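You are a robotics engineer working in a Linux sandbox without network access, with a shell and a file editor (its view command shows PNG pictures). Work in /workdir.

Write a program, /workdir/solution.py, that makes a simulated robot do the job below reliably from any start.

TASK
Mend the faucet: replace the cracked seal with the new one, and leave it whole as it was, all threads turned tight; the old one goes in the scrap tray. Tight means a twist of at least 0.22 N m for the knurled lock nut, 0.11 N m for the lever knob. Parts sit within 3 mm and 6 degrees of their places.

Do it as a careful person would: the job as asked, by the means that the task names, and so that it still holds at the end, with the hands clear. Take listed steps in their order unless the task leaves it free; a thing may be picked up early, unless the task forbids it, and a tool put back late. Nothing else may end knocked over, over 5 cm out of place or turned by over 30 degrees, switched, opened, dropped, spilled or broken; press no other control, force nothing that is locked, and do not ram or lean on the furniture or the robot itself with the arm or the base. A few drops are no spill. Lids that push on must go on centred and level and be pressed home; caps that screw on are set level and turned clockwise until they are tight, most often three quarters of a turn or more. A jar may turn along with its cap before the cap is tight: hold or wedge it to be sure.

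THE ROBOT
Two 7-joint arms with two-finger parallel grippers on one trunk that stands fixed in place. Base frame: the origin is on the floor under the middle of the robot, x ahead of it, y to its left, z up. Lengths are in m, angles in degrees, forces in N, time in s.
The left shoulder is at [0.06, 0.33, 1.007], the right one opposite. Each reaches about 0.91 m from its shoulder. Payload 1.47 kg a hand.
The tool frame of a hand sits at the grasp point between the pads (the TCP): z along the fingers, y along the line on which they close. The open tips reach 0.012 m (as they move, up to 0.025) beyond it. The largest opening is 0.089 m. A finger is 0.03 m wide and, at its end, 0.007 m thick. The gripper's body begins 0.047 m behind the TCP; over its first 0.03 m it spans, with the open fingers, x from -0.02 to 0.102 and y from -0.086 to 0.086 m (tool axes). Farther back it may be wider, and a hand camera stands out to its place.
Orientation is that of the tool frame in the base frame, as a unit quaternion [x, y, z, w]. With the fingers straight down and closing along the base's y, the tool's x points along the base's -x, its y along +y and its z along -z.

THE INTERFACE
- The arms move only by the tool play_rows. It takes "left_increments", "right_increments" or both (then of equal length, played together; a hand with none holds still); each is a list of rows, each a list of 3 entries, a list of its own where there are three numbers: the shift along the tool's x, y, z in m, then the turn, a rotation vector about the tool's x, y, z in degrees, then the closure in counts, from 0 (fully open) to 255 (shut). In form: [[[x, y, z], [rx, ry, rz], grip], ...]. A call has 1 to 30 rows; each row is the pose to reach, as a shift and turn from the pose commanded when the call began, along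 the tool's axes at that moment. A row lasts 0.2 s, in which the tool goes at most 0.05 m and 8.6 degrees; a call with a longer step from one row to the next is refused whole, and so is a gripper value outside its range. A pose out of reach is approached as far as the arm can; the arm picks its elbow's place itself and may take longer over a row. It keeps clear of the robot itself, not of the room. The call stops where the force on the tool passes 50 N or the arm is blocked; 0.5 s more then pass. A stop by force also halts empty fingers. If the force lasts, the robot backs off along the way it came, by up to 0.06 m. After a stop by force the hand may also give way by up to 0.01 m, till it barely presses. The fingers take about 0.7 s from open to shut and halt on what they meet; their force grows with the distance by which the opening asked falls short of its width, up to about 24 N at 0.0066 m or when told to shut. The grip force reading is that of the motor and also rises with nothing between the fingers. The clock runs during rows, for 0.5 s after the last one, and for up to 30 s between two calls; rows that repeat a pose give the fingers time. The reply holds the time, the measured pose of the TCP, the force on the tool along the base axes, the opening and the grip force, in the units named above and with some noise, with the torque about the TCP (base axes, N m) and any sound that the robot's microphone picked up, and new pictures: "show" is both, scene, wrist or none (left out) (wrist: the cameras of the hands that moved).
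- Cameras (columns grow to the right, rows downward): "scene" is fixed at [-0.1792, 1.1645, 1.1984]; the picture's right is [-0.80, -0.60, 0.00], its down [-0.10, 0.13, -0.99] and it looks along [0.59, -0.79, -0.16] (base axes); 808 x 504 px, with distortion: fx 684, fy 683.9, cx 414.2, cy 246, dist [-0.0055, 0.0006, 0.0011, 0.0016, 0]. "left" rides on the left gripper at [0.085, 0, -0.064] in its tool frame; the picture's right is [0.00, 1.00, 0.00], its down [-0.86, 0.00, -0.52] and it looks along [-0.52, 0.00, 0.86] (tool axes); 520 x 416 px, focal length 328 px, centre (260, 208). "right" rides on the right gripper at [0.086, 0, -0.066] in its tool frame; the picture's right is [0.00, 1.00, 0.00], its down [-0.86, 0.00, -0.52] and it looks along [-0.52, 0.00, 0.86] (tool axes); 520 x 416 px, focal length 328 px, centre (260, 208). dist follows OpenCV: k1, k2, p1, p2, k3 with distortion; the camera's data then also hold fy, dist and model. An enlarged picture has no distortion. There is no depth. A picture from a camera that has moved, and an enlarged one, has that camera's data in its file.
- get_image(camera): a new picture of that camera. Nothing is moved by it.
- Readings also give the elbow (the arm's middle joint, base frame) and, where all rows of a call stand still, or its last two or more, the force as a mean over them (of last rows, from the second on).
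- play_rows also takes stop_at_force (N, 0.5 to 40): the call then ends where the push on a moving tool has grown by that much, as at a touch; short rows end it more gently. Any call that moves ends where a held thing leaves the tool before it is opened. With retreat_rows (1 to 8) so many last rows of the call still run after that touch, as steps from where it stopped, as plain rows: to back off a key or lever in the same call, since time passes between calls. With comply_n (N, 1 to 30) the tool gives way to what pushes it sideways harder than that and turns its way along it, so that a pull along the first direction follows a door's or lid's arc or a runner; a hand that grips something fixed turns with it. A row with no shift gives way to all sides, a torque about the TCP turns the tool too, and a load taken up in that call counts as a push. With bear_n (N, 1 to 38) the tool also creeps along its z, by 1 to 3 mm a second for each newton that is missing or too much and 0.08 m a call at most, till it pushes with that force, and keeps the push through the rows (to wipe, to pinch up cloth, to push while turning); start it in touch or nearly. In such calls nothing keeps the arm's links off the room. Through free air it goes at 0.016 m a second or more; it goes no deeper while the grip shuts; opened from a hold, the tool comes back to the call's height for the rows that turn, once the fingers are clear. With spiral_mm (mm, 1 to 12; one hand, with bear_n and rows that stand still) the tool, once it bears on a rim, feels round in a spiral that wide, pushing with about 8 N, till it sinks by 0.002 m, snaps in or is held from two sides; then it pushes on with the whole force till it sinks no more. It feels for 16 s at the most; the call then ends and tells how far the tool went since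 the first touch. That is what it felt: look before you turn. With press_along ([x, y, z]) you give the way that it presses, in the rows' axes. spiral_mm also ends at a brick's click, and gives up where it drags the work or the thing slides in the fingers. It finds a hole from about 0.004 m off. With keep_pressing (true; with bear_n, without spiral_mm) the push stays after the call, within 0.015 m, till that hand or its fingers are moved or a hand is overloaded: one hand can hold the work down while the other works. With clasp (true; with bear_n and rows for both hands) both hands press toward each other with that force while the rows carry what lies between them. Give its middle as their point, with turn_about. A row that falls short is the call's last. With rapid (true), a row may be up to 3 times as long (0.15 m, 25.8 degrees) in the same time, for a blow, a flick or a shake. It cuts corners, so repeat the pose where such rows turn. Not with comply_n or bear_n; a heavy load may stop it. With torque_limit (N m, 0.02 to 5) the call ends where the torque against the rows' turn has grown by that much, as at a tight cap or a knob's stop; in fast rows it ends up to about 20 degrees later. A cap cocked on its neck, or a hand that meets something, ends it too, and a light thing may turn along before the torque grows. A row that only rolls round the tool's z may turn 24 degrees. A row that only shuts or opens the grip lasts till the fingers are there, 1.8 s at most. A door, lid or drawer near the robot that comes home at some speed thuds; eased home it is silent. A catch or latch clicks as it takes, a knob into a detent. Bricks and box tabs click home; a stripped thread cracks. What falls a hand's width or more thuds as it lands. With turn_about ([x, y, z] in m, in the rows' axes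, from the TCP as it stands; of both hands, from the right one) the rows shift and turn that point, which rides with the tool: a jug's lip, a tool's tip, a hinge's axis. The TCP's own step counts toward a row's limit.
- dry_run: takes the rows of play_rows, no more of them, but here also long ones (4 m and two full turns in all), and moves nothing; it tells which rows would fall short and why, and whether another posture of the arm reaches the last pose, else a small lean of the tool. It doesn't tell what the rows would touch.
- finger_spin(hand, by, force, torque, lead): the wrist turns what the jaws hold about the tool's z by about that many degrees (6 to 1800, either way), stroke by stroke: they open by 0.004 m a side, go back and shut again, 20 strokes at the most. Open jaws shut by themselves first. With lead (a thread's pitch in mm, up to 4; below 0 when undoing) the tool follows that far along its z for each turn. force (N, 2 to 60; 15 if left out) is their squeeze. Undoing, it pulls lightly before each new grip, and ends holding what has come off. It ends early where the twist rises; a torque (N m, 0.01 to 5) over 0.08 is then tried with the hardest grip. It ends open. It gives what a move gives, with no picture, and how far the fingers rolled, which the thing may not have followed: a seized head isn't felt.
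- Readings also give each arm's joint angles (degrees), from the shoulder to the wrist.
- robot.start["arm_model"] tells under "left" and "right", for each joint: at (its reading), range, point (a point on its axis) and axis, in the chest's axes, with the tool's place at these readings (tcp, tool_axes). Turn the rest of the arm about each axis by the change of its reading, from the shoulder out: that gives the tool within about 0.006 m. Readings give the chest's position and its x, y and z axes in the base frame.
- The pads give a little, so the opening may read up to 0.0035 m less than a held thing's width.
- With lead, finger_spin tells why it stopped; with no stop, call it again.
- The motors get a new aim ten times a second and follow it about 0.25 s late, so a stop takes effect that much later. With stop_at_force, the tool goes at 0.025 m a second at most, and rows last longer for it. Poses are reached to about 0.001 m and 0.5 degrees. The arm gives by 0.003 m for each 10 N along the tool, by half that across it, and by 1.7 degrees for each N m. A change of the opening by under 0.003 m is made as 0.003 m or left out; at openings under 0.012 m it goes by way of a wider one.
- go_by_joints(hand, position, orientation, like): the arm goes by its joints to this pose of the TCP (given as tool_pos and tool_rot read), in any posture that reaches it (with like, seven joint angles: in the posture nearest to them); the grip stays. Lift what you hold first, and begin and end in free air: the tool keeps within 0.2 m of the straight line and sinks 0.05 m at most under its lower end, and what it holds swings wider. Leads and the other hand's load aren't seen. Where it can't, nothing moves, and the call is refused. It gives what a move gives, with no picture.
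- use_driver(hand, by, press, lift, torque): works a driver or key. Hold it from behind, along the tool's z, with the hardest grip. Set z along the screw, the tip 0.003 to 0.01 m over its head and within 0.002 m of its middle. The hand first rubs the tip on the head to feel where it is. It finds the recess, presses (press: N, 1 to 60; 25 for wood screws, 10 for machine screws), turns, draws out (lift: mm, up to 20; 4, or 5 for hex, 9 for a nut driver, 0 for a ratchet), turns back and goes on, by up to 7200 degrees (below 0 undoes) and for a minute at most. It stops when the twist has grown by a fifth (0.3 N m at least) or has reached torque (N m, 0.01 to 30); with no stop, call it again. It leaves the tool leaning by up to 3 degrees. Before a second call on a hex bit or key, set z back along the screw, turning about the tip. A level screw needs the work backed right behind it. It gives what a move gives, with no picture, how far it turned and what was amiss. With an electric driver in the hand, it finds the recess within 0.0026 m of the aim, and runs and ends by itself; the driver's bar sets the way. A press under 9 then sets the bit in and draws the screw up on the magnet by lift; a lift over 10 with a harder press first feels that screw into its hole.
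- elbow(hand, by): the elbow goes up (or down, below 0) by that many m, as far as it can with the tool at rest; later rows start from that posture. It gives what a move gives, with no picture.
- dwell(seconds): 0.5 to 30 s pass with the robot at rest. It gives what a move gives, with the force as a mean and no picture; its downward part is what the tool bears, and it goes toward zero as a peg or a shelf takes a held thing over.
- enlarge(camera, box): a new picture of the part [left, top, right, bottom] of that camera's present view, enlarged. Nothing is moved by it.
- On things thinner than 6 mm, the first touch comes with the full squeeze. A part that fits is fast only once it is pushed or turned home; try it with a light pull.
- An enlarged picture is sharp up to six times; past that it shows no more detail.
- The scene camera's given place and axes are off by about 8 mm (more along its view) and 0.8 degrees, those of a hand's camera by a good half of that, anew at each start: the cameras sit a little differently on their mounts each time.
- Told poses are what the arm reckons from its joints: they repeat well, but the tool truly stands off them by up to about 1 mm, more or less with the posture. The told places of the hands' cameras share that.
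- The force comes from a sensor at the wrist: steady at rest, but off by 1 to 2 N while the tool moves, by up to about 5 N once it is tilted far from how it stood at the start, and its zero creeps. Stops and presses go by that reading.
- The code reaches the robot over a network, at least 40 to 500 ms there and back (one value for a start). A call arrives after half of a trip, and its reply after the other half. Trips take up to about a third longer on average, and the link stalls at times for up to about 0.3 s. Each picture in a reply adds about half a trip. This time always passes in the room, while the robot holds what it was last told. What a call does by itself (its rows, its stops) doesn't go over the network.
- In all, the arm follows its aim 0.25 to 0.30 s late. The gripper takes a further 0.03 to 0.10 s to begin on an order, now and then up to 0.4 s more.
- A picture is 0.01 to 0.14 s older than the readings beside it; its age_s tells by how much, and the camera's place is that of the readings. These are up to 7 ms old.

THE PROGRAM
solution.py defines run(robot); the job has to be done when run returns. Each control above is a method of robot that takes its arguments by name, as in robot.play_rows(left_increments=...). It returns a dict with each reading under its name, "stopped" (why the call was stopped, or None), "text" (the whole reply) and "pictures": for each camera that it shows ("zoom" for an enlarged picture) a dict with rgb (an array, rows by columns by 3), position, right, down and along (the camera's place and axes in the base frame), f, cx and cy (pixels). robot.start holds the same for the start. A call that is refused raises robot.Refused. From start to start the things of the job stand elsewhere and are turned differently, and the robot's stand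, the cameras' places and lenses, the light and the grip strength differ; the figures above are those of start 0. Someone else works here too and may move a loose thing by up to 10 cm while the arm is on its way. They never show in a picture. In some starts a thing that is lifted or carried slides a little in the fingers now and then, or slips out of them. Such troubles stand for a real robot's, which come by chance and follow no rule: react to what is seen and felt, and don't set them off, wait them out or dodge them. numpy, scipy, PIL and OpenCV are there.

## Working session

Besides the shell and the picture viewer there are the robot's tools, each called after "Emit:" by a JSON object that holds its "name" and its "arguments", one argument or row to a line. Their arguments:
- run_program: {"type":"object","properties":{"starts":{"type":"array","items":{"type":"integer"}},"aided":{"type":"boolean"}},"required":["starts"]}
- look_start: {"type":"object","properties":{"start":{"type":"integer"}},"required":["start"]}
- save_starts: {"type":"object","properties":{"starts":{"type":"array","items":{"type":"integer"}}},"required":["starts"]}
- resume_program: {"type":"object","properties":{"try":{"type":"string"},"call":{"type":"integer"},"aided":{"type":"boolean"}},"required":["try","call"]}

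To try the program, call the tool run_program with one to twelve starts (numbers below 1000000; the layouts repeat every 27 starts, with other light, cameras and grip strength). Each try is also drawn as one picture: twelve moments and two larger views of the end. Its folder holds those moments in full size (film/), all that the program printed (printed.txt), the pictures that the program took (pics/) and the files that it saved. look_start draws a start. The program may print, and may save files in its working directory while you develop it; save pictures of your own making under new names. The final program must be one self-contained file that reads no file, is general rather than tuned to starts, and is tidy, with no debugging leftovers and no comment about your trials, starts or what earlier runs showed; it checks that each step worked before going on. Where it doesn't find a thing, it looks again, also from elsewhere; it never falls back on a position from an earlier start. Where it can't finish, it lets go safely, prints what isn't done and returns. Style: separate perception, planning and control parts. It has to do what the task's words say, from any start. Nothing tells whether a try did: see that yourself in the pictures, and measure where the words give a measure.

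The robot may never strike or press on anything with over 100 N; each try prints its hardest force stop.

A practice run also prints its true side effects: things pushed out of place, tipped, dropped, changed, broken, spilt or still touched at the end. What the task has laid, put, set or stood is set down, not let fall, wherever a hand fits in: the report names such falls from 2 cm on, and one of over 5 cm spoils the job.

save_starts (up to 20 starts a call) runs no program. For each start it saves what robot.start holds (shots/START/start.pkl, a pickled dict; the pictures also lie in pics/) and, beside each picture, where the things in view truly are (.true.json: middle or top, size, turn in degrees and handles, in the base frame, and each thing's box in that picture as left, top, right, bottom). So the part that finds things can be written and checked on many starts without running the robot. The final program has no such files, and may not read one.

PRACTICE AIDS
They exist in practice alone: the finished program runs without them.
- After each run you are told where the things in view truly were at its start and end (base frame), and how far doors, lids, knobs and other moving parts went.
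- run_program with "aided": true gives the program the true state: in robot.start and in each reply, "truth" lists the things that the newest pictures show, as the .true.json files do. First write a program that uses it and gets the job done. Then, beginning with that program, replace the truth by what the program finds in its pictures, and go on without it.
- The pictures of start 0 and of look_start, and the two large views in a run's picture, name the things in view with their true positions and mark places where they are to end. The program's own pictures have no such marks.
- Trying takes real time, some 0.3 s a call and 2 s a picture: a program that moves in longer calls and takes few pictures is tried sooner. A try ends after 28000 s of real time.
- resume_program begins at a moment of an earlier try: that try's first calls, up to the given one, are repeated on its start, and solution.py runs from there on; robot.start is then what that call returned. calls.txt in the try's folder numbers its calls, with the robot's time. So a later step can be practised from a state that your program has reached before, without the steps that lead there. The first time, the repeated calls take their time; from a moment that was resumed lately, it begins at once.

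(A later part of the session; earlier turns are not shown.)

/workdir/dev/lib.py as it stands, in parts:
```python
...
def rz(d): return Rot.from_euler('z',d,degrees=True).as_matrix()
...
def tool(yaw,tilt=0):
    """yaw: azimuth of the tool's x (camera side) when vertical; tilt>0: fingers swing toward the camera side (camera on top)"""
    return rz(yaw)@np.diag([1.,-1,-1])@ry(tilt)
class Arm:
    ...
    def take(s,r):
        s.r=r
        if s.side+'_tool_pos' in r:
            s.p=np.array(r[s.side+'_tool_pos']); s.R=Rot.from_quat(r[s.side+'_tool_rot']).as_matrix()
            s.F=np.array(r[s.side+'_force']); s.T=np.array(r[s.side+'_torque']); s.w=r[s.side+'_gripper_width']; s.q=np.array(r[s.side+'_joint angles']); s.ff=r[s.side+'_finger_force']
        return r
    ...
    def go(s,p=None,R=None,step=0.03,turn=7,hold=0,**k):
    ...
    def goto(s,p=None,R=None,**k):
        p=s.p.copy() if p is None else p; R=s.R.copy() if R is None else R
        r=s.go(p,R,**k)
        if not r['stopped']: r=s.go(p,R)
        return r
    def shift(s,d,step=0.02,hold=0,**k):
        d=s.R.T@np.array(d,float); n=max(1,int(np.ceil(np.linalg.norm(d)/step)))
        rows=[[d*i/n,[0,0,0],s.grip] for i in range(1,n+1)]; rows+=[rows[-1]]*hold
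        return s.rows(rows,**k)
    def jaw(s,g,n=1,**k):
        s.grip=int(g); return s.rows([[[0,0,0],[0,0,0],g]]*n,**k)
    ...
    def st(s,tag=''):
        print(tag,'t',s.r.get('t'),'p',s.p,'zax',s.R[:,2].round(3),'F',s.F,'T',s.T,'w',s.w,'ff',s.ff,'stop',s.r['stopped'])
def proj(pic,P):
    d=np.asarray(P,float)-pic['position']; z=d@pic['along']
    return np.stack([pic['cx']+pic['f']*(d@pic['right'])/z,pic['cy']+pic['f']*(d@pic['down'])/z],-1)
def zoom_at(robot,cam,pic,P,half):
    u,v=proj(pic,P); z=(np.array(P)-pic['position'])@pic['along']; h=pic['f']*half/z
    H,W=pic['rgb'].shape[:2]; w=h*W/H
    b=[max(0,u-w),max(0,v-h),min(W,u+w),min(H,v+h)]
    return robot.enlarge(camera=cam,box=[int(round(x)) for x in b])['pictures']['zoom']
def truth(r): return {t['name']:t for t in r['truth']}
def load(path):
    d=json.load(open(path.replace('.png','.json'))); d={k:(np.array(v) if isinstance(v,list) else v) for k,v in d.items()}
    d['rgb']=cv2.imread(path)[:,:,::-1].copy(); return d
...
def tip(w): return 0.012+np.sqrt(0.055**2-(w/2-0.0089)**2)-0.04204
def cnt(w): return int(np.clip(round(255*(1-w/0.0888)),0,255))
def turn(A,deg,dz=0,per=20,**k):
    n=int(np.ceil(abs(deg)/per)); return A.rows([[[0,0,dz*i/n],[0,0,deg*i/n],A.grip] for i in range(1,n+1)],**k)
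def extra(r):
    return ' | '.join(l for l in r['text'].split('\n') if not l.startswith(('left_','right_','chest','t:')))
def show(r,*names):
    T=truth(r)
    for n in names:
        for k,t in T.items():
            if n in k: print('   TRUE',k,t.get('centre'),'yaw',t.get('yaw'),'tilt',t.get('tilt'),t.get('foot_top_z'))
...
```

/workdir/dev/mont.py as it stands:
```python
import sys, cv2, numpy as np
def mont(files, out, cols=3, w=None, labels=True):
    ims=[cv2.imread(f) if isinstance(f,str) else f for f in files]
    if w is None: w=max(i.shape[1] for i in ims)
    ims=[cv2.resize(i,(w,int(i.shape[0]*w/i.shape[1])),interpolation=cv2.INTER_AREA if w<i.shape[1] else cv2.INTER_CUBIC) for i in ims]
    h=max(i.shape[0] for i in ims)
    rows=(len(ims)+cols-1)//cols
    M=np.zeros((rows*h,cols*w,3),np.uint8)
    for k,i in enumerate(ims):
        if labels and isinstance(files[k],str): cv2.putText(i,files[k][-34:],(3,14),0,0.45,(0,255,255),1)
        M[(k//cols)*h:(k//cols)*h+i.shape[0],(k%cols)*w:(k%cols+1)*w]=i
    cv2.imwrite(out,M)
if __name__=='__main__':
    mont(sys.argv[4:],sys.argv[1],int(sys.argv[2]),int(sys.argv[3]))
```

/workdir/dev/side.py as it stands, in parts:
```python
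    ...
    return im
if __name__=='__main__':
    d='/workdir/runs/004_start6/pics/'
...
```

Emit:
{"name": "resume_program", "arguments": {
  "try": "runs/005_start6",
  "call": 15,
  "aided": true
}}

```text
start 6: the program ran to its end; ended at 249 s after 9 calls; force stops 0; side effects: fc finial is still touched; picture: runs/006_start6/film.png
truly, at the start (base frame, m): new seal middle [0.603, 0.048, 0.744], turned -57.0 degrees; swivel spout middle [0.641, 0.238, 0.868], turned -70.0 degrees; blue top seal middle [0.67, 0.16, 0.871], turned -90.0 degrees; glide ring middle [0.67, 0.16, 0.88], turned -90.0 degrees; dome cover middle [0.67, 0.16, 0.905], turned -90.0 degrees; faucet lever middle [0.67, 0.129, 0.923], turned -90.0 degrees; knurled lock nut middle [0.67, 0.16, 0.891], turned -90.0 degrees; lever knob middle [0.67, 0.16, 0.943], turned -90.0 degrees; cracked seal middle [0.67, 0.16, 0.812], turned -90.0 degrees; scrap tray top [0.612, -0.07, 0.743], turned -13.0 degrees
truly, at the end (base frame, m): new seal middle [0.603, 0.048, 0.744], turned -57.0 degrees; swivel spout middle [0.641, 0.238, 0.868], turned -70.0 degrees; blue top seal middle [0.67, 0.16, 0.871], turned -90.0 degrees; glide ring middle [0.67, 0.16, 0.88], turned -90.0 degrees; dome cover middle [0.67, 0.16, 0.905], turned -90.0 degrees; faucet lever middle [0.67, 0.129, 0.923], turned -90.0 degrees; knurled lock nut middle [0.67, 0.16, 0.891], turned -90.0 degrees; lever knob middle [0.67, 0.161, 0.984], turned -88.0 degrees; cracked seal middle [0.67, 0.16, 0.812], turned -90.0 degrees; scrap tray top [0.612, -0.07, 0.743], turned -13.0 degrees; scrap tray middle [0.612, -0.07, 0.754], turned -13.0 degrees; faucet leaflet middle [0.922, -0.03, 0.873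], turned -93.0 degrees
spin t 168.7 p [0.6696 0.1601 0.9667] zax [-0.004  0.01  -1.   ] F [ 0.4  0.  -0.3] T [ 0.01  0.05 -0.02] w 0.0392 ff 0.2 stop None
fingers rolled: -360.0 | strokes: 4
[15.3 34.   0.6 69.8 -0.8 76.6 17.1]
   TRUE lever knob [0.67, 0.16, 0.947] yaw -89.0 tilt 0 [0.936, 0.957]
spin t 207.7 p [0.6697 0.1602 0.9676] zax [-0.006  0.008 -1.   ] F [ 0.3 -0.1  0.1] T [0.   0.04 0.  ] w 0.0392 ff 0.1 stop None
fingers rolled: -360.0 | strokes: 4
[14.6 34.2  1.7 69.4 -1.3 76.9 17.9]
   TRUE lever knob [0.67, 0.16, 0.948] yaw -89.0 tilt 0 [0.937, 0.958]
spin t 244.1 p [0.6702 0.1609 0.9736] zax [-0.008  0.004 -1.   ] F [ 0.   0.3 -0.2] T [-0.05  0.   -0.01] w 0.0267 ff 28.1 stop it has come off its thread and is still held
fingers rolled: -360.0 | strokes: 4 | stopped: it has come off its thread and is still held
[14.  34.2  2.3 68.4 -1.4 77.9 18.3]
   TRUE lever knob [0.67, 0.161, 0.954] yaw -88.0 tilt 0 [0.943, 0.964]
lift t 247.8 p [0.6702 0.1612 1.0035] zax [-0.008  0.004 -1.   ] F [ 0.  -0.1 -0.5] T [ 0.01  0.   -0.01] w 0.0267 ff 28.1 stop None
   TRUE lever knob [0.67, 0.161, 0.984] yaw -88.0 tilt 0 [0.973, 0.995]
```

```bash
cd /workdir; cat >> dev/lib.py <<'E'
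def park(L,xy,zbot,w,R=None,openw=None):
    """zbot: how far the part's bottom hangs under the TCP"""
    L.go([L.p[0],L.p[1],max(L.p[2],1.0)])
    L.goto([xy[0],xy[1],1.0],R); L.goto([xy[0],xy[1],0.74+zbot+0.008],R,show='wrist')
    L.shift([0,0,-0.016],step=0.002,stop_at_force=4); L.st('touch'); print('  expected',0.74+zbot)
    L.jaw(cnt(openw or w+0.012),2); p=L.p.copy()
    r=L.shift([0,0,0.06],show='wrist'); return p,r
E
cat > solution.py <<'E'
import sys; sys.path.insert(0,'/workdir/dev')
from lib import *
def run(robot):
    L=Arm(robot,'left'); sc=pickle.load(open('/workdir/shots/6/start.pkl','rb'))['pictures']['scene']
    c=np.array([.67,.16,0]); L.grip=255
    p,r=park(L,(0.50,0.10),0.9617-0.932,0.027,tool(0)); show(r,'knob')
    L.grip=cnt(0.055); L.go([*L.p[:2],1.02])
    L.goto(c+Z*1.02,tool(-90)); zoom_at(robot,'scene',sc,c+Z*.93,0.04)
    z=0.916+tip(.039); L.goto(c+Z*z,tool(-90),show='wrist'); L.st('at lever'); print(L.q)
    L.jaw(255,5); L.st('grip')
    for i in range(3): L.shift([0,0,.012],step=0.002,stop_at_force=25); L.st('lift')
    r=L.shift([0,0,.03],show='wrist'); show(r,'lever','dome'); zoom_at(robot,'scene',sc,c+Z*.93,0.04)
    p,r=park(L,(0.50,0.03),L.p[2]-truth(r)['faucet lever']['foot_top_z'][0],0.039,tool(-90)); show(r,'faucet lever')
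    L.grip=cnt(0.062); L.go([*L.p[:2],1.02])
    L.goto(c+Z*1.02,tool(0))
    z=0.8995+tip(.048); L.goto(c+Z*z,tool(0),show='wrist'); L.st('at dome'); print(L.q)
    L.jaw(255,5); L.st('grip')
    for i in range(3): L.shift([0,0,.012],step=0.002,stop_at_force=25); L.st('lift')
    r=L.shift([0,0,.04],show='wrist'); show(r,'dome','nut'); zoom_at(robot,'scene',sc,c+Z*.93,0.04)
    p,r=park(L,(0.50,0.18),L.p[2]-truth(r)['dome cover']['foot_top_z'][0],0.048,tool(0)); show(r,'dome')
    L.grip=cnt(0.064); L.go([*L.p[:2],1.02])
    L.goto(c+Z*1.02,tool(0),show='wrist')
    z=0.8875+tip(.05); L.goto(c+Z*z,tool(0),show='wrist'); L.st('at nut'); print(L.q)
    L.jaw(255,5); L.st('grip')
    for i in range(8):
        turn(L,-3,per=1); L.st('turn')
    turn(L,-100); L.st('turn')
    r=robot.get_image(camera='left'); show(r,'nut')
E
```

```text
(no output)
```

Emit:
{"name": "resume_program", "arguments": {
  "try": "runs/006_start6",
  "call": 24,
  "aided": true
}}

```text
start 6: the program ran to its end; ended at 366 s after 63 calls; force stops 0; side effects: fc nut is still touched; picture: runs/007_start6/film.png
truly, at the start (base frame, m): new seal middle [0.603, 0.048, 0.744], turned -57.0 degrees; swivel spout middle [0.641, 0.238, 0.868], turned -70.0 degrees; blue top seal middle [0.67, 0.16, 0.871], turned -90.0 degrees; glide ring middle [0.67, 0.16, 0.88], turned -90.0 degrees; dome cover middle [0.67, 0.16, 0.905], turned -90.0 degrees; faucet lever middle [0.67, 0.129, 0.923], turned -90.0 degrees; knurled lock nut middle [0.67, 0.16, 0.891], turned -90.0 degrees; lever knob middle [0.67, 0.16, 0.943], turned -90.0 degrees; cracked seal middle [0.67, 0.16, 0.812], turned -90.0 degrees; scrap tray top [0.612, -0.07, 0.743], turned -13.0 degrees
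truly, at the end (base frame, m): new seal middle [0.603, 0.048, 0.744], turned -57.0 degrees; swivel spout middle [0.64, 0.239, 0.867], turned -69.0 degrees; blue top seal middle [0.67, 0.161, 0.872], turned -89.0 degrees; glide ring middle [0.67, 0.161, 0.881], turned -89.0 degrees; dome cover middle [0.5, 0.18, 0.747], turned -90.0 degrees; faucet lever middle [0.501, -0.002, 0.751], turned -90.0 degrees; knurled lock nut middle [0.67, 0.16, 0.892], turned 34.0 degrees; lever knob middle [0.5, 0.1, 0.75], turned -97.0 degrees; cracked seal middle [0.67, 0.16, 0.813], turned -89.0 degrees; scrap tray top [0.612, -0.07, 0.743], turned -13.0 degrees; scrap tray middle [0.612, -0.07, 0.754], turned -13.0 degrees; faucet leaflet middle [0.922, -0.03, 0.873], turned -93.0 degrees
 -0.01] w 0.0484 ff 27.7 stop None
lift t 316.1 p [0.6703 0.1597 0.9336] zax [-0.     0.006 -1.   ] F [ 0.3 -0.3 -0.3] T [0.04 0.05 0.  ] w 0.0484 ff 28.0 stop None
lift t 318.2 p [0.6702 0.1598 0.9453] zax [-0.     0.006 -1.   ] F [ 0.4  0.  -0.2] T [-0.02  0.05  0.  ] w 0.0484 ff 27.9 stop None
lift t 320.4 p [0.6699 0.1598 0.9574] zax [-0.     0.006 -1.   ] F [ 0.2 -0.1 -0.1] T [0.01 0.02 0.  ] w 0.0484 ff 27.8 stop None
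   TRUE dome cover [0.67, 0.16, 0.98] yaw -90.0 tilt 0 [0.973, 0.987]
   TRUE knurled lock nut [0.67, 0.16, 0.891] yaw -90.0 tilt 0 [0.885, 0.898]
touch t 333.8 p [0.5004 0.1803 0.7639] zax [ 0.002 -0.002 -1.   ] F [0.1 0.2 0.7] T [0.03 0.03 0.  ] w 0.0484 ff 28.7 stop stopped in row 7 (left hand): the force on the tool changed by as much as was asked; the commanded pose now lies on the row's line, as far along as the tool got
  expected 0.7639
   TRUE dome cover [0.5, 0.18, 0.747] yaw -90.0 tilt 0 [0.74, 0.754]
at nut t 348.3 p [0.6701 0.1596 0.9106] zax [-0.002 -0.002 -1.   ] F [0.2 0.  0.2] T [ 0.    0.02 -0.01] w 0.0644 ff 0.1 stop None
[13.1 35.2  3.5 77.3 -2.1 67.7 16.4]
grip t 350.4 p [0.67   0.1604 0.911 ] zax [ 0.002 -0.002 -1.   ] F [-3.1  1.9  1.1] T [ 0.33  0.15 -0.02] w 0.0504 ff 27.8 stop None
turn t 352.0 p [0.67   0.1604 0.911 ] zax [ 0.  0. -1.] F [-3.2  2.4  0.8] T [-0.23  0.06 -0.23] w 0.0504 ff 27.6 stop None
turn t 353.6 p [0.6701 0.1604 0.911 ] zax [-0.002 -0.    -1.   ] F [-3.3  1.7  1.1] T [-0.11  0.   -0.18] w 0.0504 ff 28.0 stop None
turn t 355.2 p [0.6701 0.1604 0.911 ] zax [-0.004 -0.    -1.   ] F [-3.   2.   1.2] T [ 0.01  0.14 -0.16] w 0.0504 ff 28.0 stop None
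turn t 356.8 p [0.6701 0.1604 0.911 ] zax [-0.002 -0.    -1.   ] F [-3.7  2.8  0.7] T [-0.04 -0.05 -0.08] w 0.0504 ff 27.9 stop None
turn t 358.4 p [0.6701 0.1604 0.911 ] zax [-0.002 -0.    -1.   ] F [-2.1  2.2  0.5] T [-0.01  0.22 -0.03] w 0.0504 ff 28.1 stop None
turn t 359.9 p [0.6701 0.1604 0.911 ] zax [-0.004  0.001 -1.   ] F [-3.6  2.6  1.6] T [0.25 0.23 0.08] w 0.05 ff 28.4 stop None
turn t 361.5 p [0.6701 0.1605 0.911 ] zax [-0.002 -0.    -1.   ] F [-2.3  2.3  0.2] T [-0.18 -0.1  -0.08] w 0.05 ff 27.8 stop None
turn t 363.1 p [0.6701 0.1605 0.911 ] zax [-0.004  0.001 -1.   ] F [-2.6  2.7  0.4] T [-0.32 -0.1  -0.06] w 0.05 ff 28.0 stop None
turn t 365.1 p [0.6698 0.1607 0.9114] zax [-0.005 -0.002 -1.   ] F [-2.4  3.   0.6] T [ 0.09 -0.24  0.02] w 0.05 ff 27.8 stop None
   TRUE knurled lock nut [0.67, 0.16, 0.892] yaw 34.0 tilt 0 [0.885, 0.898]
```

```bash
cd /workdir; head -32 runs/007_start6/printed.txt | cut -c1-200; ls runs/007_start6/pics | grep png | tr '\n' ' '; python3 dev/mont.py dev/m.png 4 450 $(ls runs/007_start6/pics/*.png | tail -16)
```

```text
touch t 260.3 p [0.4995 0.1    0.7698] zax [ 0.002  0.008 -1.   ] F [0.5 0.1 0.4] T [-0.03  0.04  0.  ] w 0.0267 ff 27.4 stop stopped in row 7 (left hand): the force on the tool changed by as much as 
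  expected 0.7696999999999999
   TRUE lever knob [0.5, 0.1, 0.75] yaw -97.0 tilt 0 [0.74, 0.761]
at lever t 274.7 p [0.67   0.1599 0.9391] zax [-0.001  0.001 -1.   ] F [ 0.1 -0.3  0. ] T [0.04 0.01 0.  ] w 0.0552 ff 0.2 stop None
[  7.6  34.7  11.8  73.9  -7.1  72.2 -70.5]
grip t 276.9 p [0.6698 0.1599 0.939 ] zax [-0.001  0.001 -1.   ] F [ 0.3 -0.2 -0.1] T [0.03 0.06 0.  ] w 0.0384 ff 27.9 stop None
lift t 279.3 p [0.67   0.1596 0.9512] zax [-0.001  0.001 -1.   ] F [ 0.3  0.  -1.1] T [ 0.    0.05 -0.01] w 0.0384 ff 28.1 stop None
lift t 281.7 p [0.6701 0.1597 0.9636] zax [-0.001  0.001 -1.   ] F [ 0.3  0.2 -1.2] T [-0.03  0.05  0.  ] w 0.0384 ff 27.5 stop None
lift t 284.0 p [0.6703 0.1597 0.975 ] zax [-0.001  0.001 -1.   ] F [ 0.3 -0.1 -0.9] T [ 0.02  0.03 -0.01] w 0.0384 ff 27.4 stop None
   TRUE faucet lever [0.67, 0.129, 0.989] yaw -90.0 tilt 0 [0.978, 1.0]
   TRUE lever knob [0.5, 0.1, 0.75] yaw -97.0 tilt 0 [0.74, 0.761]
   TRUE dome cover [0.67, 0.16, 0.905] yaw -90.0 tilt 0 [0.898, 0.912]
touch t 297.8 p [0.5008 0.0296 0.767 ] zax [ 0. -0. -1.] F [ 0.4 -0.1  0.2] T [ 0.01  0.07 -0.01] w 0.0384 ff 27.7 stop stopped in row 7 (left hand): the force on the tool changed by as much as was as
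  expected 0.7669999999999999
   TRUE faucet lever [0.501, -0.002, 0.751] yaw -90.0 tilt 0 [0.74, 0.762]
at dome t 311.7 p [0.67   0.1603 0.9215] zax [-0.     0.006 -1.   ] F [ 0.3 -0.3  0.2] T [0.03 0.03 0.  ] w 0.062 ff 0.0 stop None
[14.  34.7  2.3 76.2 -1.7 69.2 16.8]
grip t 313.9 p [0.6705 0.1596 0.9216] zax [-0.     0.006 -1.   ] F [-0.3  0.1  0.3] T [ 0.07  0.06 -0.01] w 0.0484 ff 27.7 stop None
lift t 316.1 p [0.6703 0.1597 0.9336] zax [-0.     0.006 -1.   ] F [ 0.3 -0.3 -0.3] T [0.04 0.05 0.  ] w 0.0484 ff 28.0 stop None
lift t 318.2 p [0.6702 0.1598 0.9453] zax [-0.     0.006 -1.   ] F [ 0.4  0.  -0.2] T [-0.02  0.05  0.  ] w 0.0484 ff 27.9 stop None
lift t 320.4 p [0.6699 0.1598 0.9574] zax [-0.     0.006 -1.   ] F [ 0.2 -0.1 -0.1] T [0.01 0.02 0.  ] w 0.0484 ff 27.8 stop None
   TRUE dome cover [0.67, 0.16, 0.98] yaw -90.0 tilt 0 [0.973, 0.987]
   TRUE knurled lock nut [0.67, 0.16, 0.891] yaw -90.0 tilt 0 [0.885, 0.898]
touch t 333.8 p [0.5004 0.1803 0.7639] zax [ 0.002 -0.002 -1.   ] F [0.1 0.2 0.7] T [0.03 0.03 0.  ] w 0.0484 ff 28.7 stop stopped in row 7 (left hand): the force on the tool changed by as much as was
  expected 0.7639
   TRUE dome cover [0.5, 0.18, 0.747] yaw -90.0 tilt 0 [0.74, 0.754]
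at nut t 348.3 p [0.6701 0.1596 0.9106] zax [-0.002 -0.002 -1.   ] F [0.2 0.  0.2] T [ 0.    0.02 -0.01] w 0.0644 ff 0.1 stop None
[13.1 35.2  3.5 77.3 -2.1 67.7 16.4]
grip t 350.4 p [0.67   0.1604 0.911 ] zax [ 0.002 -0.002 -1.   ] F [-3.1  1.9  1.1] T [ 0.33  0.15 -0.02] w 0.0504 ff 27.8 stop None
turn t 352.0 p [0.67   0.1604 0.911 ] zax [ 0.  0. -1.] F [-3.2  2.4  0.8] T [-0.23  0.06 -0.23] w 0.0504 ff 27.6 stop None
turn t 353.6 p [0.6701 0.1604 0.911 ] zax [-0.002 -0.    -1.   ] F [-3.3  1.7  1.1] T [-0.11  0.   -0.18] w 0.0504 ff 28.0 stop None
turn t 355.2 p [0.6701 0.1604 0.911 ] zax [-0.004 -0.    -1.   ] F [-3.   2.   1.2] T [ 0.01  0.14 -0.16] w 0.0504 ff 28.0 stop None
035_left.png 039_left.png 044_left.png 048_zoom.png 049_left.png 056_left.png 057_zoom.png 062_left.png 066_left.png 071_left.png 077_left.png 078_zoom.png 083_left.png 087_left.png 089_left.png 092_left.png 105_left.png 
```

View /workdir/dev/m.png

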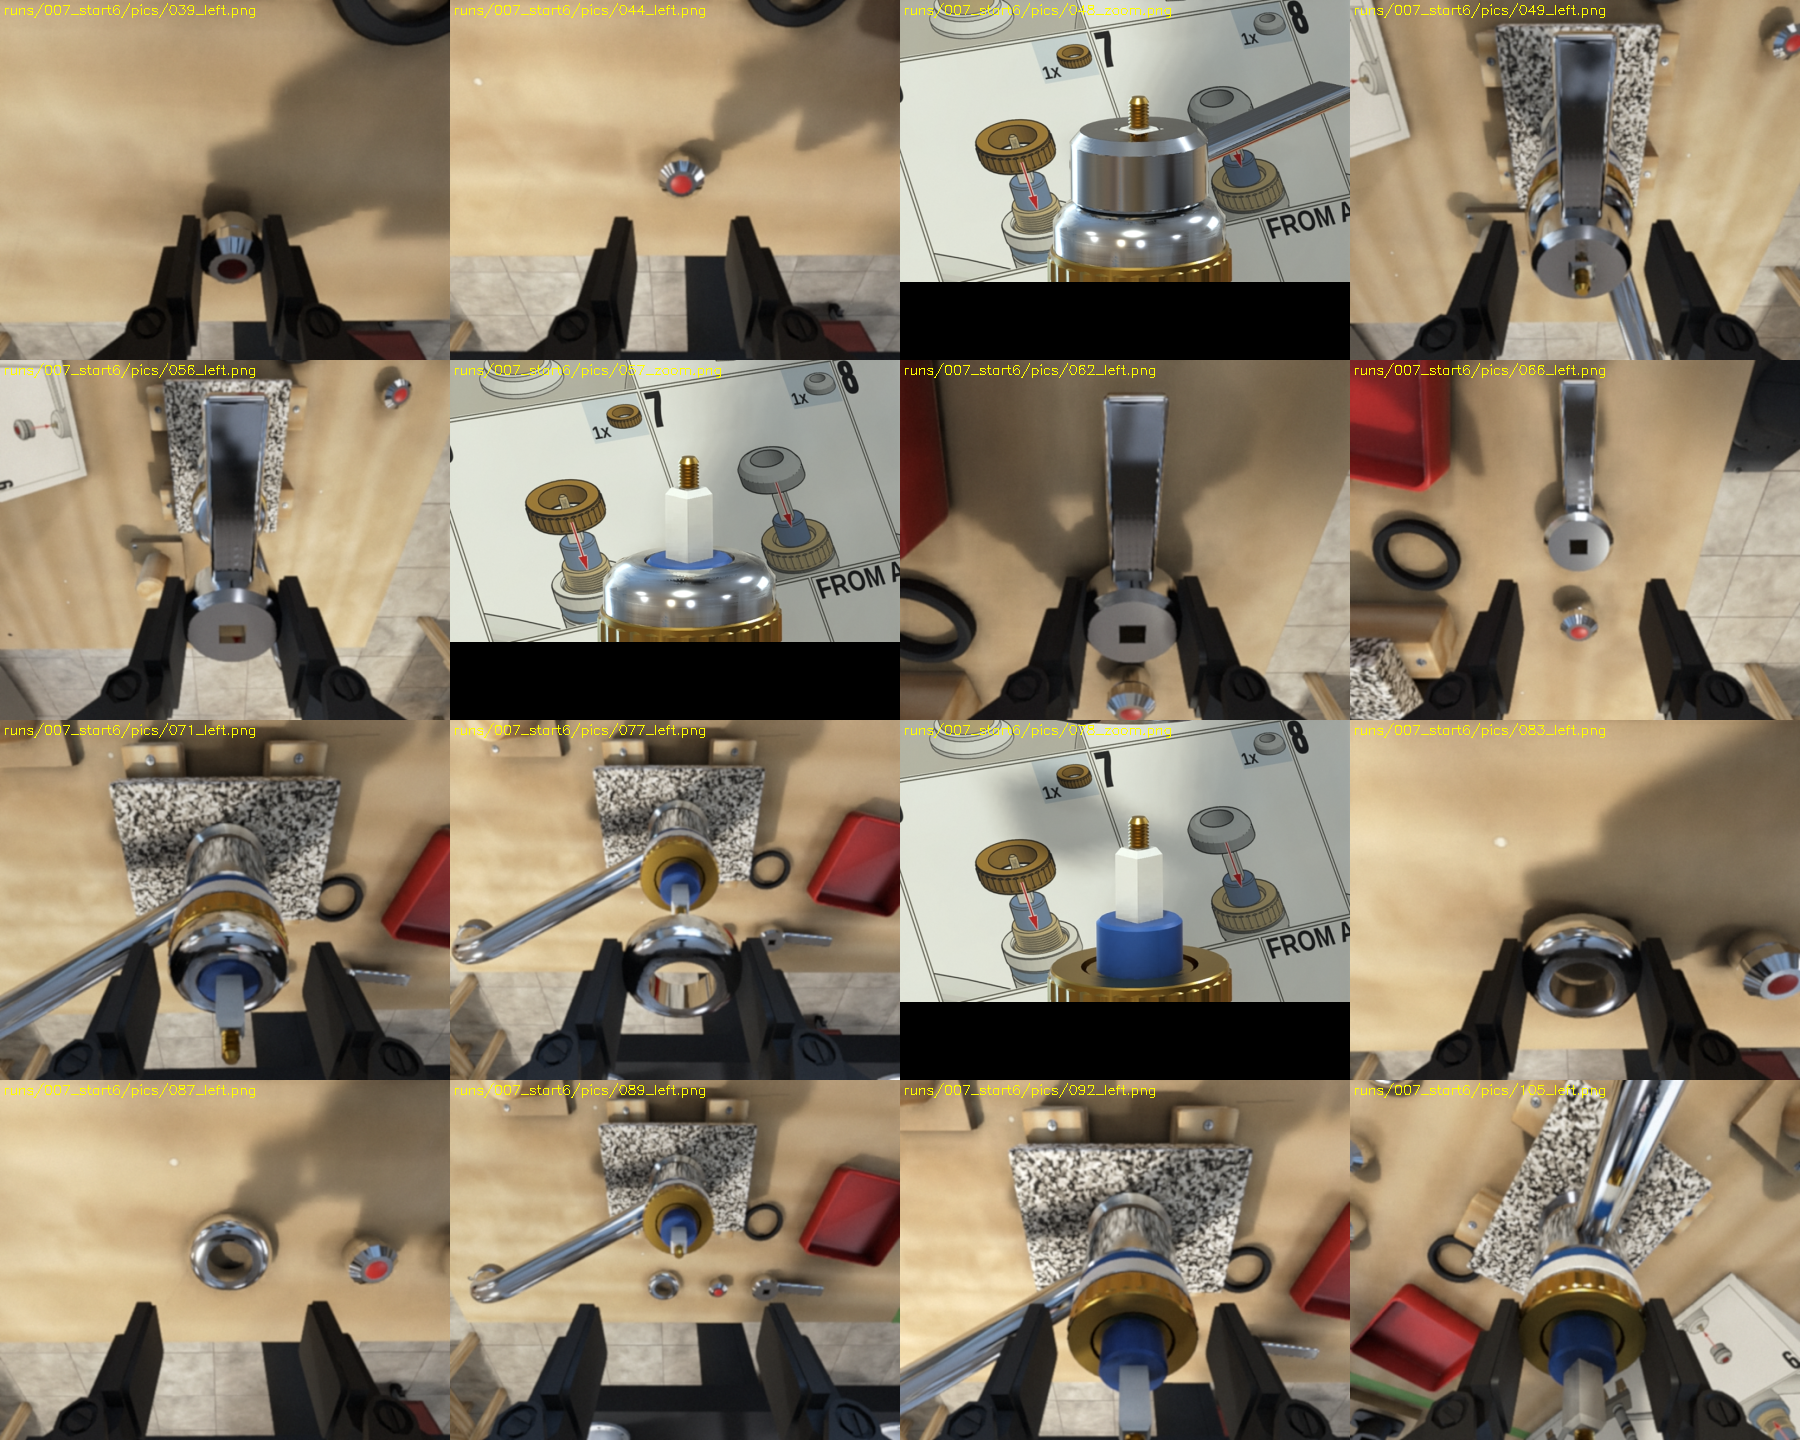

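```bash
cd /workdir
cat > solution.py <<'E'
import sys; sys.path.insert(0,'/workdir/dev')
from lib import *
def run(robot):
    L=Arm(robot,'left'); sc=pickle.load(open('/workdir/shots/6/start.pkl','rb'))['pictures']['scene']
    c=np.array([.67,.16,0]); L.jaw(cnt(0.062),3); turn(L,124); L.goto(c+Z*.911,tool(0))
    for i in range(8):
        r=L.take(robot.finger_spin(hand='left',by=-360,force=20,lead=-1.5)); L.st('spin'); print(extra(r))
        r=robot.get_image(camera='left'); show(r,'nut')
        if L.w<0.052: break
    L.grip=255
    for i in range(3): L.shift([0,0,.012],step=0.002,stop_at_force=25); L.st('lift')
    r=L.shift([0,0,.04],show='wrist'); show(r,'glide','nut'); zoom_at(robot,'scene',sc,c+Z*.91,0.04)
    p,r=park(L,(0.50,0.26),L.p[2]-truth(r)['knurled lock nut']['foot_top_z'][0],0.05,tool(0)); show(r,'nut')
    L.grip=cnt(0.060); L.go([*L.p[:2],1.02])
    L.goto(c+Z*1.02,tool(0),show='wrist')
    L.goto(c+Z*.905,tool(0)); L.st('above')
    L.shift([0,0,-.018],step=0.001,stop_at_force=3); L.st('palm?')
    L.goto(c+Z*(.8785+tip(.053)),tool(0),show='wrist');L.st('at glide')
    L.jaw(255,5); L.st('grip')
    for i in range(4): L.shift([0,0,.005],step=0.001,stop_at_force=25); L.st('lift')
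    r=L.shift([0,0,.07],show='wrist'); show(r,'glide','blue'); zoom_at(robot,'scene',sc,c+Z*.91,0.04)
    p,r=park(L,(0.50,0.34),L.p[2]-truth(r)['glide ring']['foot_top_z'][0],0.053,tool(0)); show(r,'glide')
    L.grip=cnt(0.060); L.go([*L.p[:2],1.02])
    L.goto(c+Z*1.02,tool(0),show='wrist')
E
```

```text
(no output)
```

Emit:
{"name": "resume_program", "arguments": {
  "try": "runs/007_start6",
  "call": 87,
  "aided": true
}}

```text
start 6: the program ran to its end; ended at 820 s after 58 calls; force stops 0; side effects: none; picture: runs/008_start6/film.png
truly, at the start (base frame, m): new seal middle [0.603, 0.048, 0.744], turned -57.0 degrees; swivel spout middle [0.641, 0.238, 0.868], turned -70.0 degrees; blue top seal middle [0.67, 0.16, 0.871], turned -90.0 degrees; glide ring middle [0.67, 0.16, 0.88], turned -90.0 degrees; dome cover middle [0.67, 0.16, 0.905], turned -90.0 degrees; faucet lever middle [0.67, 0.129, 0.923], turned -90.0 degrees; knurled lock nut middle [0.67, 0.16, 0.891], turned -90.0 degrees; lever knob middle [0.67, 0.16, 0.943], turned -90.0 degrees; cracked seal middle [0.67, 0.16, 0.812], turned -90.0 degrees; scrap tray top [0.612, -0.07, 0.743], turned -13.0 degrees
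truly, at the end (base frame, m): new seal middle [0.603, 0.048, 0.744], turned -57.0 degrees; swivel spout middle [0.647, 0.241, 0.866], turned -74.0 degrees; blue top seal middle [0.67, 0.16, 0.872], turned -94.0 degrees; glide ring middle [0.501, 0.34, 0.744], turned -90.0 degrees; dome cover middle [0.5, 0.179, 0.747], turned -90.0 degrees; faucet lever middle [0.501, -0.002, 0.751], turned -90.0 degrees; knurled lock nut middle [0.747, 0.412, 0.746], turned 97.0 degrees; lever knob middle [0.5, 0.1, 0.75], turned -90.0 degrees; cracked seal middle [0.67, 0.16, 0.813], turned -93.0 degrees; scrap tray top [0.612, -0.07, 0.743], turned -13.0 degrees; scrap tray middle [0.612, -0.07, 0.754], turned -13.0 degrees; faucet leaflet middle [0.922, -0.03, 0.873], turned -93.0 degrees
4 0.1601 0.9391] zax [-0.011  0.004 -1.   ] F [ 0.1  0.  -1. ] T [-0.01  0.01 -0.01] w 0.0519 ff 27.1 stop None
lift t 749.7 p [0.6697 0.1605 0.9502] zax [-0.011  0.004 -1.   ] F [ 0.   0.2 -1.2] T [-0.04  0.   -0.01] w 0.0519 ff 28.4 stop None
lift t 752.1 p [0.6704 0.1599 0.9632] zax [-0.011  0.004 -1.   ] F [ 0.   0.3 -1.3] T [-0.05  0.   -0.01] w 0.0519 ff 27.6 stop None
   TRUE glide ring [0.67, 0.16, 0.881] yaw -88.0 tilt 0 [0.876, 0.886]
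   TRUE knurled lock nut [0.67, 0.16, 0.976] yaw 132.0 tilt 0 [0.969, 0.982]
touch t 764.0 p [0.5    0.2599 0.7651] zax [ 0.006 -0.    -1.   ] F [ 0.1  0.3 -0.1] T [-0.04  0.01  0.  ] w 0.0 ff 16.2 stop None
  expected 0.7728
   TRUE knurled lock nut [0.747, 0.412, 0.746] yaw 97.0 tilt 0 [0.74, 0.753]
above t 777.0 p [0.6697 0.1594 0.9042] zax [-0.006  0.002 -1.   ] F [0.  0.5 0.1] T [-0.09 -0.01 -0.01] w 0.0592 ff 0.0 stop None
palm? t 780.6 p [0.6698 0.1603 0.8952] zax [-0.006  0.002 -1.   ] F [-0.3  0.5  0.7] T [-0.07  0.    0.01] w 0.0592 ff 0.1 stop stopped in row 13 (left hand): the force on the tool changed by as much as was asked; the commanded pose now lies on the row's line, as far along as the tool got
at glide t 783.2 p [0.6695 0.1603 0.9013] zax [ 0.008  0.    -1.   ] F [0.1 0.7 0. ] T [-0.11  0.   -0.01] w 0.0592 ff 0.0 stop None
grip t 785.4 p [0.6697 0.1603 0.9015] zax [ 0.004  0.006 -1.   ] F [0.  0.4 0.2] T [-0.08 -0.03  0.  ] w 0.0532 ff 27.7 stop None
lift t 787.6 p [0.6701 0.1603 0.9063] zax [ 0.004  0.006 -1.   ] F [-0.2  0.7 -0.1] T [-0.12 -0.04 -0.01] w 0.0532 ff 28.3 stop None
lift t 789.8 p [0.6697 0.1604 0.9114] zax [ 0.004  0.006 -1.   ] F [ 0.   0.3 -0.3] T [-0.06 -0.01 -0.02] w 0.0532 ff 27.4 stop None
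lift t 792.0 p [0.6697 0.1604 0.9164] zax [ 0.004  0.006 -1.   ] F [ 0.3  0.3 -0.2] T [-0.05  0.05 -0.01] w 0.0532 ff 27.2 stop None
lift t 794.1 p [0.6697 0.1604 0.9209] zax [ 0.004  0.006 -1.   ] F [ 0.1  0.7 -0.1] T [-0.11  0.   -0.01] w 0.0532 ff 27.5 stop None
   TRUE glide ring [0.669, 0.16, 0.97] yaw -89.0 tilt 1 [0.965, 0.975]
   TRUE blue top seal [0.67, 0.16, 0.872] yaw -89.0 tilt 1 [0.867, 0.877]
touch t 808.4 p [0.5005 0.3397 0.7657] zax [-0.004  0.002 -1.   ] F [0.3 0.4 0.4] T [-0.05  0.02 -0.01] w 0.0532 ff 27.2 stop stopped in row 6 (left hand): the force on the tool changed by as much as was asked; the commanded pose now lies on the row's line, as far along as the tool got
  expected 0.7655000000000001
   TRUE glide ring [0.501, 0.34, 0.744] yaw -90.0 tilt 0 [0.74, 0.749]
```

```bash
cd /workdir; head -26 runs/008_start6/printed.txt | cut -c1-170; cat runs/008_start6/calls.txt | sed -n '104,125p' | cut -c1-150; ls runs/008_start6/pics | grep png | tr '\n' ' '; python3 dev/mont.py dev/m.png 4 450 $(ls runs/008_start6/pics/*.png | tail -12)
```

```text
spin t 409.7 p [0.6701 0.1605 0.9128] zax [-0.014  0.01  -1.   ] F [0.2 0.  0.1] T [0.   0.03 0.  ] w 0.0648 ff 0.2 stop None
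fingers rolled: -360.0 | strokes: 4
   TRUE knurled lock nut [0.67, 0.16, 0.893] yaw 30.0 tilt 0 [0.887, 0.9]
spin t 449.0 p [0.6701 0.1603 0.9145] zax [-0.014  0.008 -1.   ] F [0.4 0.3 0.2] T [-0.05  0.05  0.  ] w 0.0748 ff 0.0 stop None
fingers rolled: -360.0 | strokes: 4
   TRUE knurled lock nut [0.67, 0.16, 0.895] yaw 31.0 tilt 0 [0.888, 0.901]
spin t 487.3 p [0.6702 0.1599 0.9162] zax [-0.014  0.018 -1.   ] F [0.3 0.3 0.2] T [-0.07  0.04  0.  ] w 0.0748 ff 0.0 stop None
fingers rolled: -360.0 | strokes: 4
   TRUE knurled lock nut [0.67, 0.16, 0.896] yaw 31.0 tilt 0 [0.89, 0.903]
spin t 527.0 p [0.6703 0.1599 0.9181] zax [-0.018  0.014 -1.   ] F [0.5 0.2 0.3] T [-0.04  0.07  0.  ] w 0.0748 ff 0.0 stop None
fingers rolled: -360.0 | strokes: 4
   TRUE knurled lock nut [0.67, 0.16, 0.898] yaw 31.0 tilt 0 [0.891, 0.904]
spin t 566.5 p [0.6701 0.16   0.9195] zax [-0.02   0.008 -1.   ] F [-0.1 -0.1  0.1] T [ 0.   -0.01 -0.01] w 0.0748 ff 0.0 stop None
fingers rolled: -360.0 | strokes: 4
   TRUE knurled lock nut [0.67, 0.16, 0.899] yaw 31.0 tilt 0 [0.893, 0.906]
spin t 606.0 p [0.6707 0.16   0.9216] zax [-0.022  0.012 -1.   ] F [0.4 0.1 0.4] T [-0.03  0.04  0.  ] w 0.0748 ff 0.0 stop None
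fingers rolled: -360.0 | strokes: 4
   TRUE knurled lock nut [0.67, 0.16, 0.9] yaw 31.0 tilt 0 [0.894, 0.907]
spin t 680.7 p [0.6703 0.1598 0.9241] zax [-0.01   0.006 -1.   ] F [0.2 0.4 0.1] T [-0.06  0.02  0.  ] w 0.0752 ff 0.0 stop None
fingers rolled: -359.0 | strokes: 9
   TRUE knurled lock nut [0.67, 0.16, 0.9] yaw 132.0 tilt 0 [0.894, 0.907]
spin t 744.3 p [0.67   0.1604 0.9266] zax [-0.011  0.004 -1.   ] F [-0.1  0.2  0.2] T [-0.04 -0.02  0.  ] w 0.0652 ff 0.0 stop None
fingers rolled: -360.0 | strokes: 7
   TRUE knurled lock nut [0.67, 0.16, 0.9] yaw 132.0 tilt 0 [0.894, 0.907]
lift t 747.3 p [0.6704 0.1601 0.9391] zax [-0.011  0.004 -1.   ] F [ 0.1  0.  -1. ] T [-0.01  0.01 -0.01] w 0.0519 ff 27.1 stop None
lift t 749.7 p [0.6697 0.1605 0.9502] zax [-0.011  0.004 -1.   ] F [ 0.   0.2 -1.2] T [-0.04  0.   -0.01] w 0.0519 ff 28.4 stop None
104 680.7 s finger_spin
105 681.1 s get_image
106 744.3 s finger_spin
107 744.7 s get_image
108 747.3 s play_rows
109 749.7 s play_rows
110 752.1 s play_rows
111 753.7 s play_rows
112 754.3 s enlarge
113 755.8 s play_rows
114 757.2 s play_rows
115 760.0 s play_rows
116 761.4 s play_rows
117 764.0 s play_rows
118 765.7 s play_rows
119 767.5 s play_rows
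120 770.1 s play_rows
121 772.6 s play_rows
122 774.0 s play_rows
123 775.8 s play_rows
124 777.0 s play_rows
125 780.6 s play_rows
107_left.png 114_left.png 117_left.png 120_left.png 123_left.png 126_left.png 129_left.png 132_left.png 135_left.png 139_left.png 140_zoom.png 143_left.png 147_left.png 149_left.png 154_left.png 162_left.png 163_zoom.png 167_left.png 171_left.png 173_left.png 
```

View /workdir/dev/m.png

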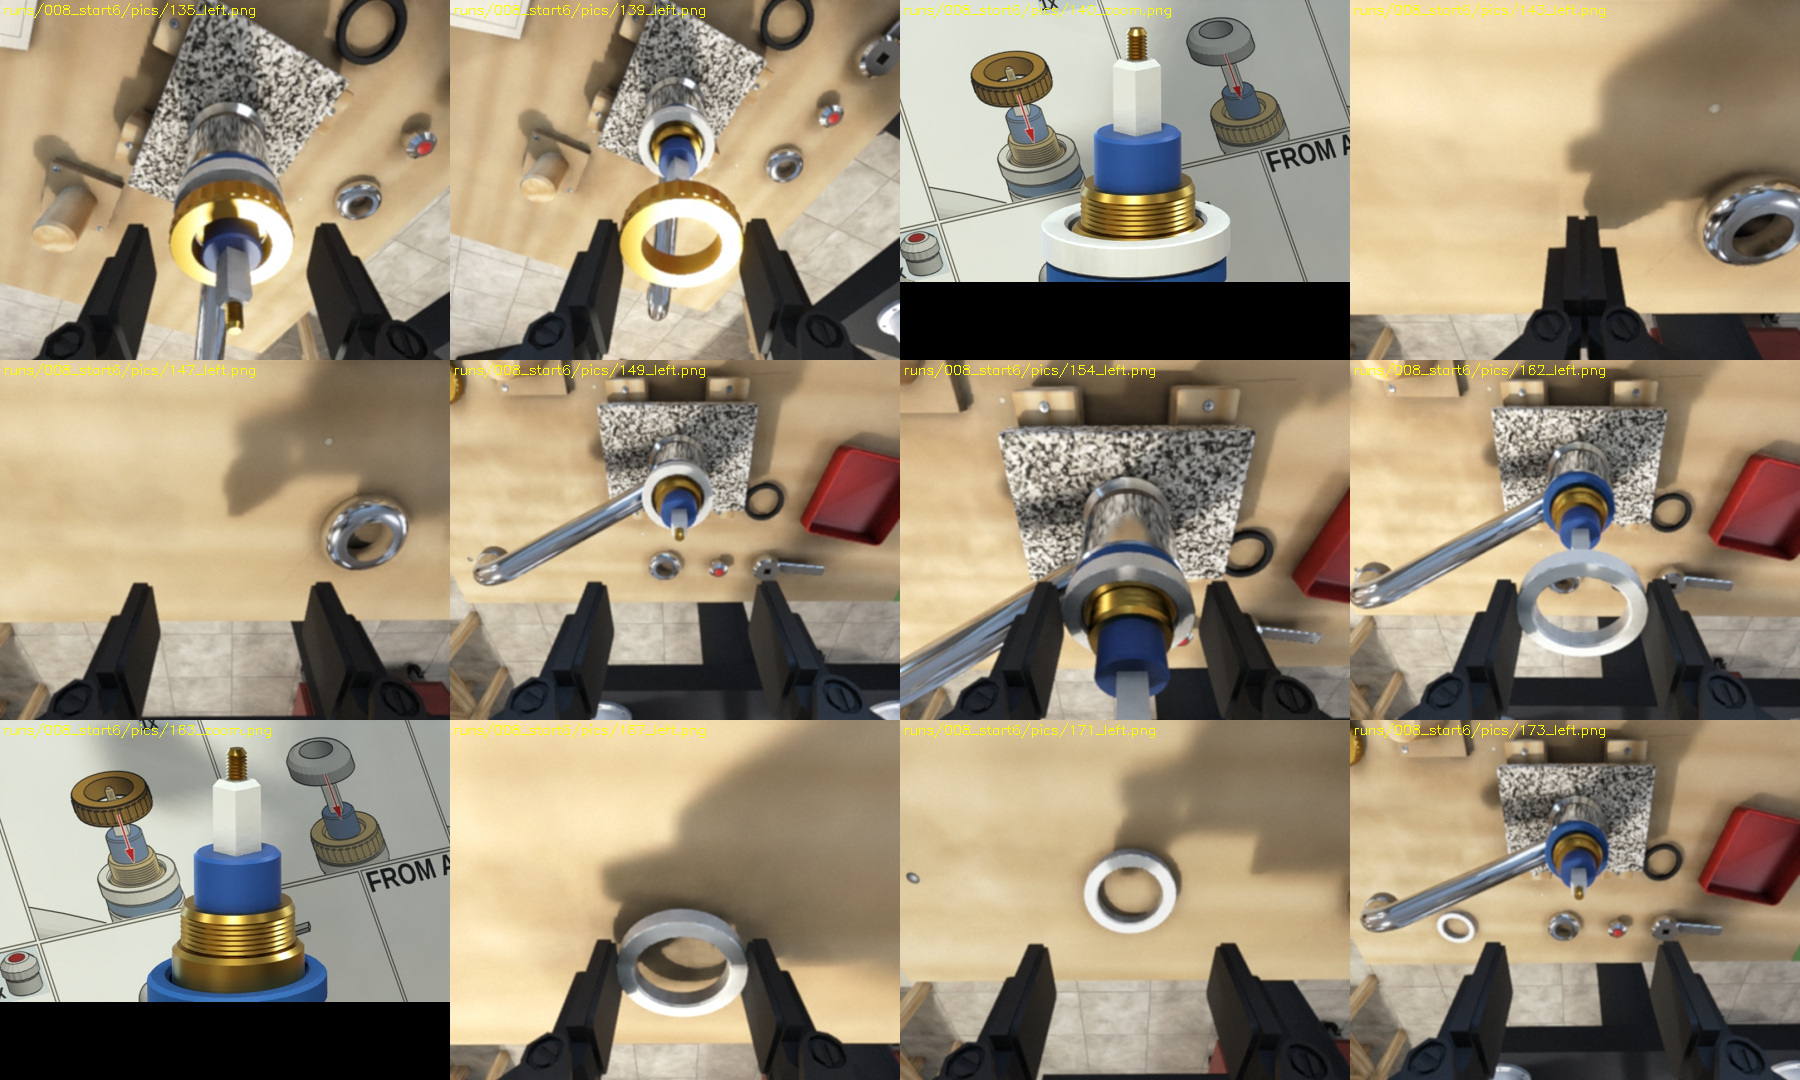

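```bash
cd /workdir
cat >> dev/lib.py <<'E'
def ring_pose(bottom,az,th,w=0.051,lift=0.001):
    R=tool(az,th); t=np.tan(np.radians(max(th,1e-3))); s=np.clip(0.002*(1/t-t),-0.012,0.015)
    return np.array(bottom)+Z*lift-s*(rz(az)@[1,0,0])-R@[-0.015,0,tip(w)],R
SC=pickle.load(open('/workdir/shots/6/start.pkl','rb'))['pictures']['scene']
E
cat > dev/peg.py <<'E'
from lib import *
import glob
def top(path,z,x0,x1,y0,y1,s=2500):
    pic=load(path); Y,X=np.meshgrid(np.arange(y1,y0,-1/s),np.arange(x1,x0,-1/s))
    m=proj(pic,np.stack([X,Y,0*X+z],-1)).astype(np.float32)
    im=cv2.remap(pic['rgb'][:,:,::-1].copy(),m[...,0],m[...,1],cv2.INTER_CUBIC)
    for x in np.arange(np.ceil(x0*20)/20,x1,0.05):
        r=int((x1-x)*s); cv2.line(im,(0,r),(im.shape[1],r),(0,255,255),1); cv2.putText(im,f'{x:.2f}',(2,r-2),0,0.45,(0,255,255),1)
    for y in np.arange(np.ceil(y0*20)/20,y1,0.05):
        c=int((y1-y)*s); cv2.line(im,(c,0),(c,im.shape[0]),(0,255,255),1); cv2.putText(im,f'{y:.2f}',(c+2,14),0,0.45,(0,255,255),1)
    return im
if __name__=='__main__':
    from mont import mont
    mont([top('/workdir/shots/1/pics/000_scene.png',.74,.35,1.1,-.3,.65,1000),top('/workdir/runs/003_start1/pics/005_zoom.png',.795,.55,.85,.05,.43,2500)],'m.png',2,950)
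E
cd dev; python3 peg.py
```

```text
(no output)
```

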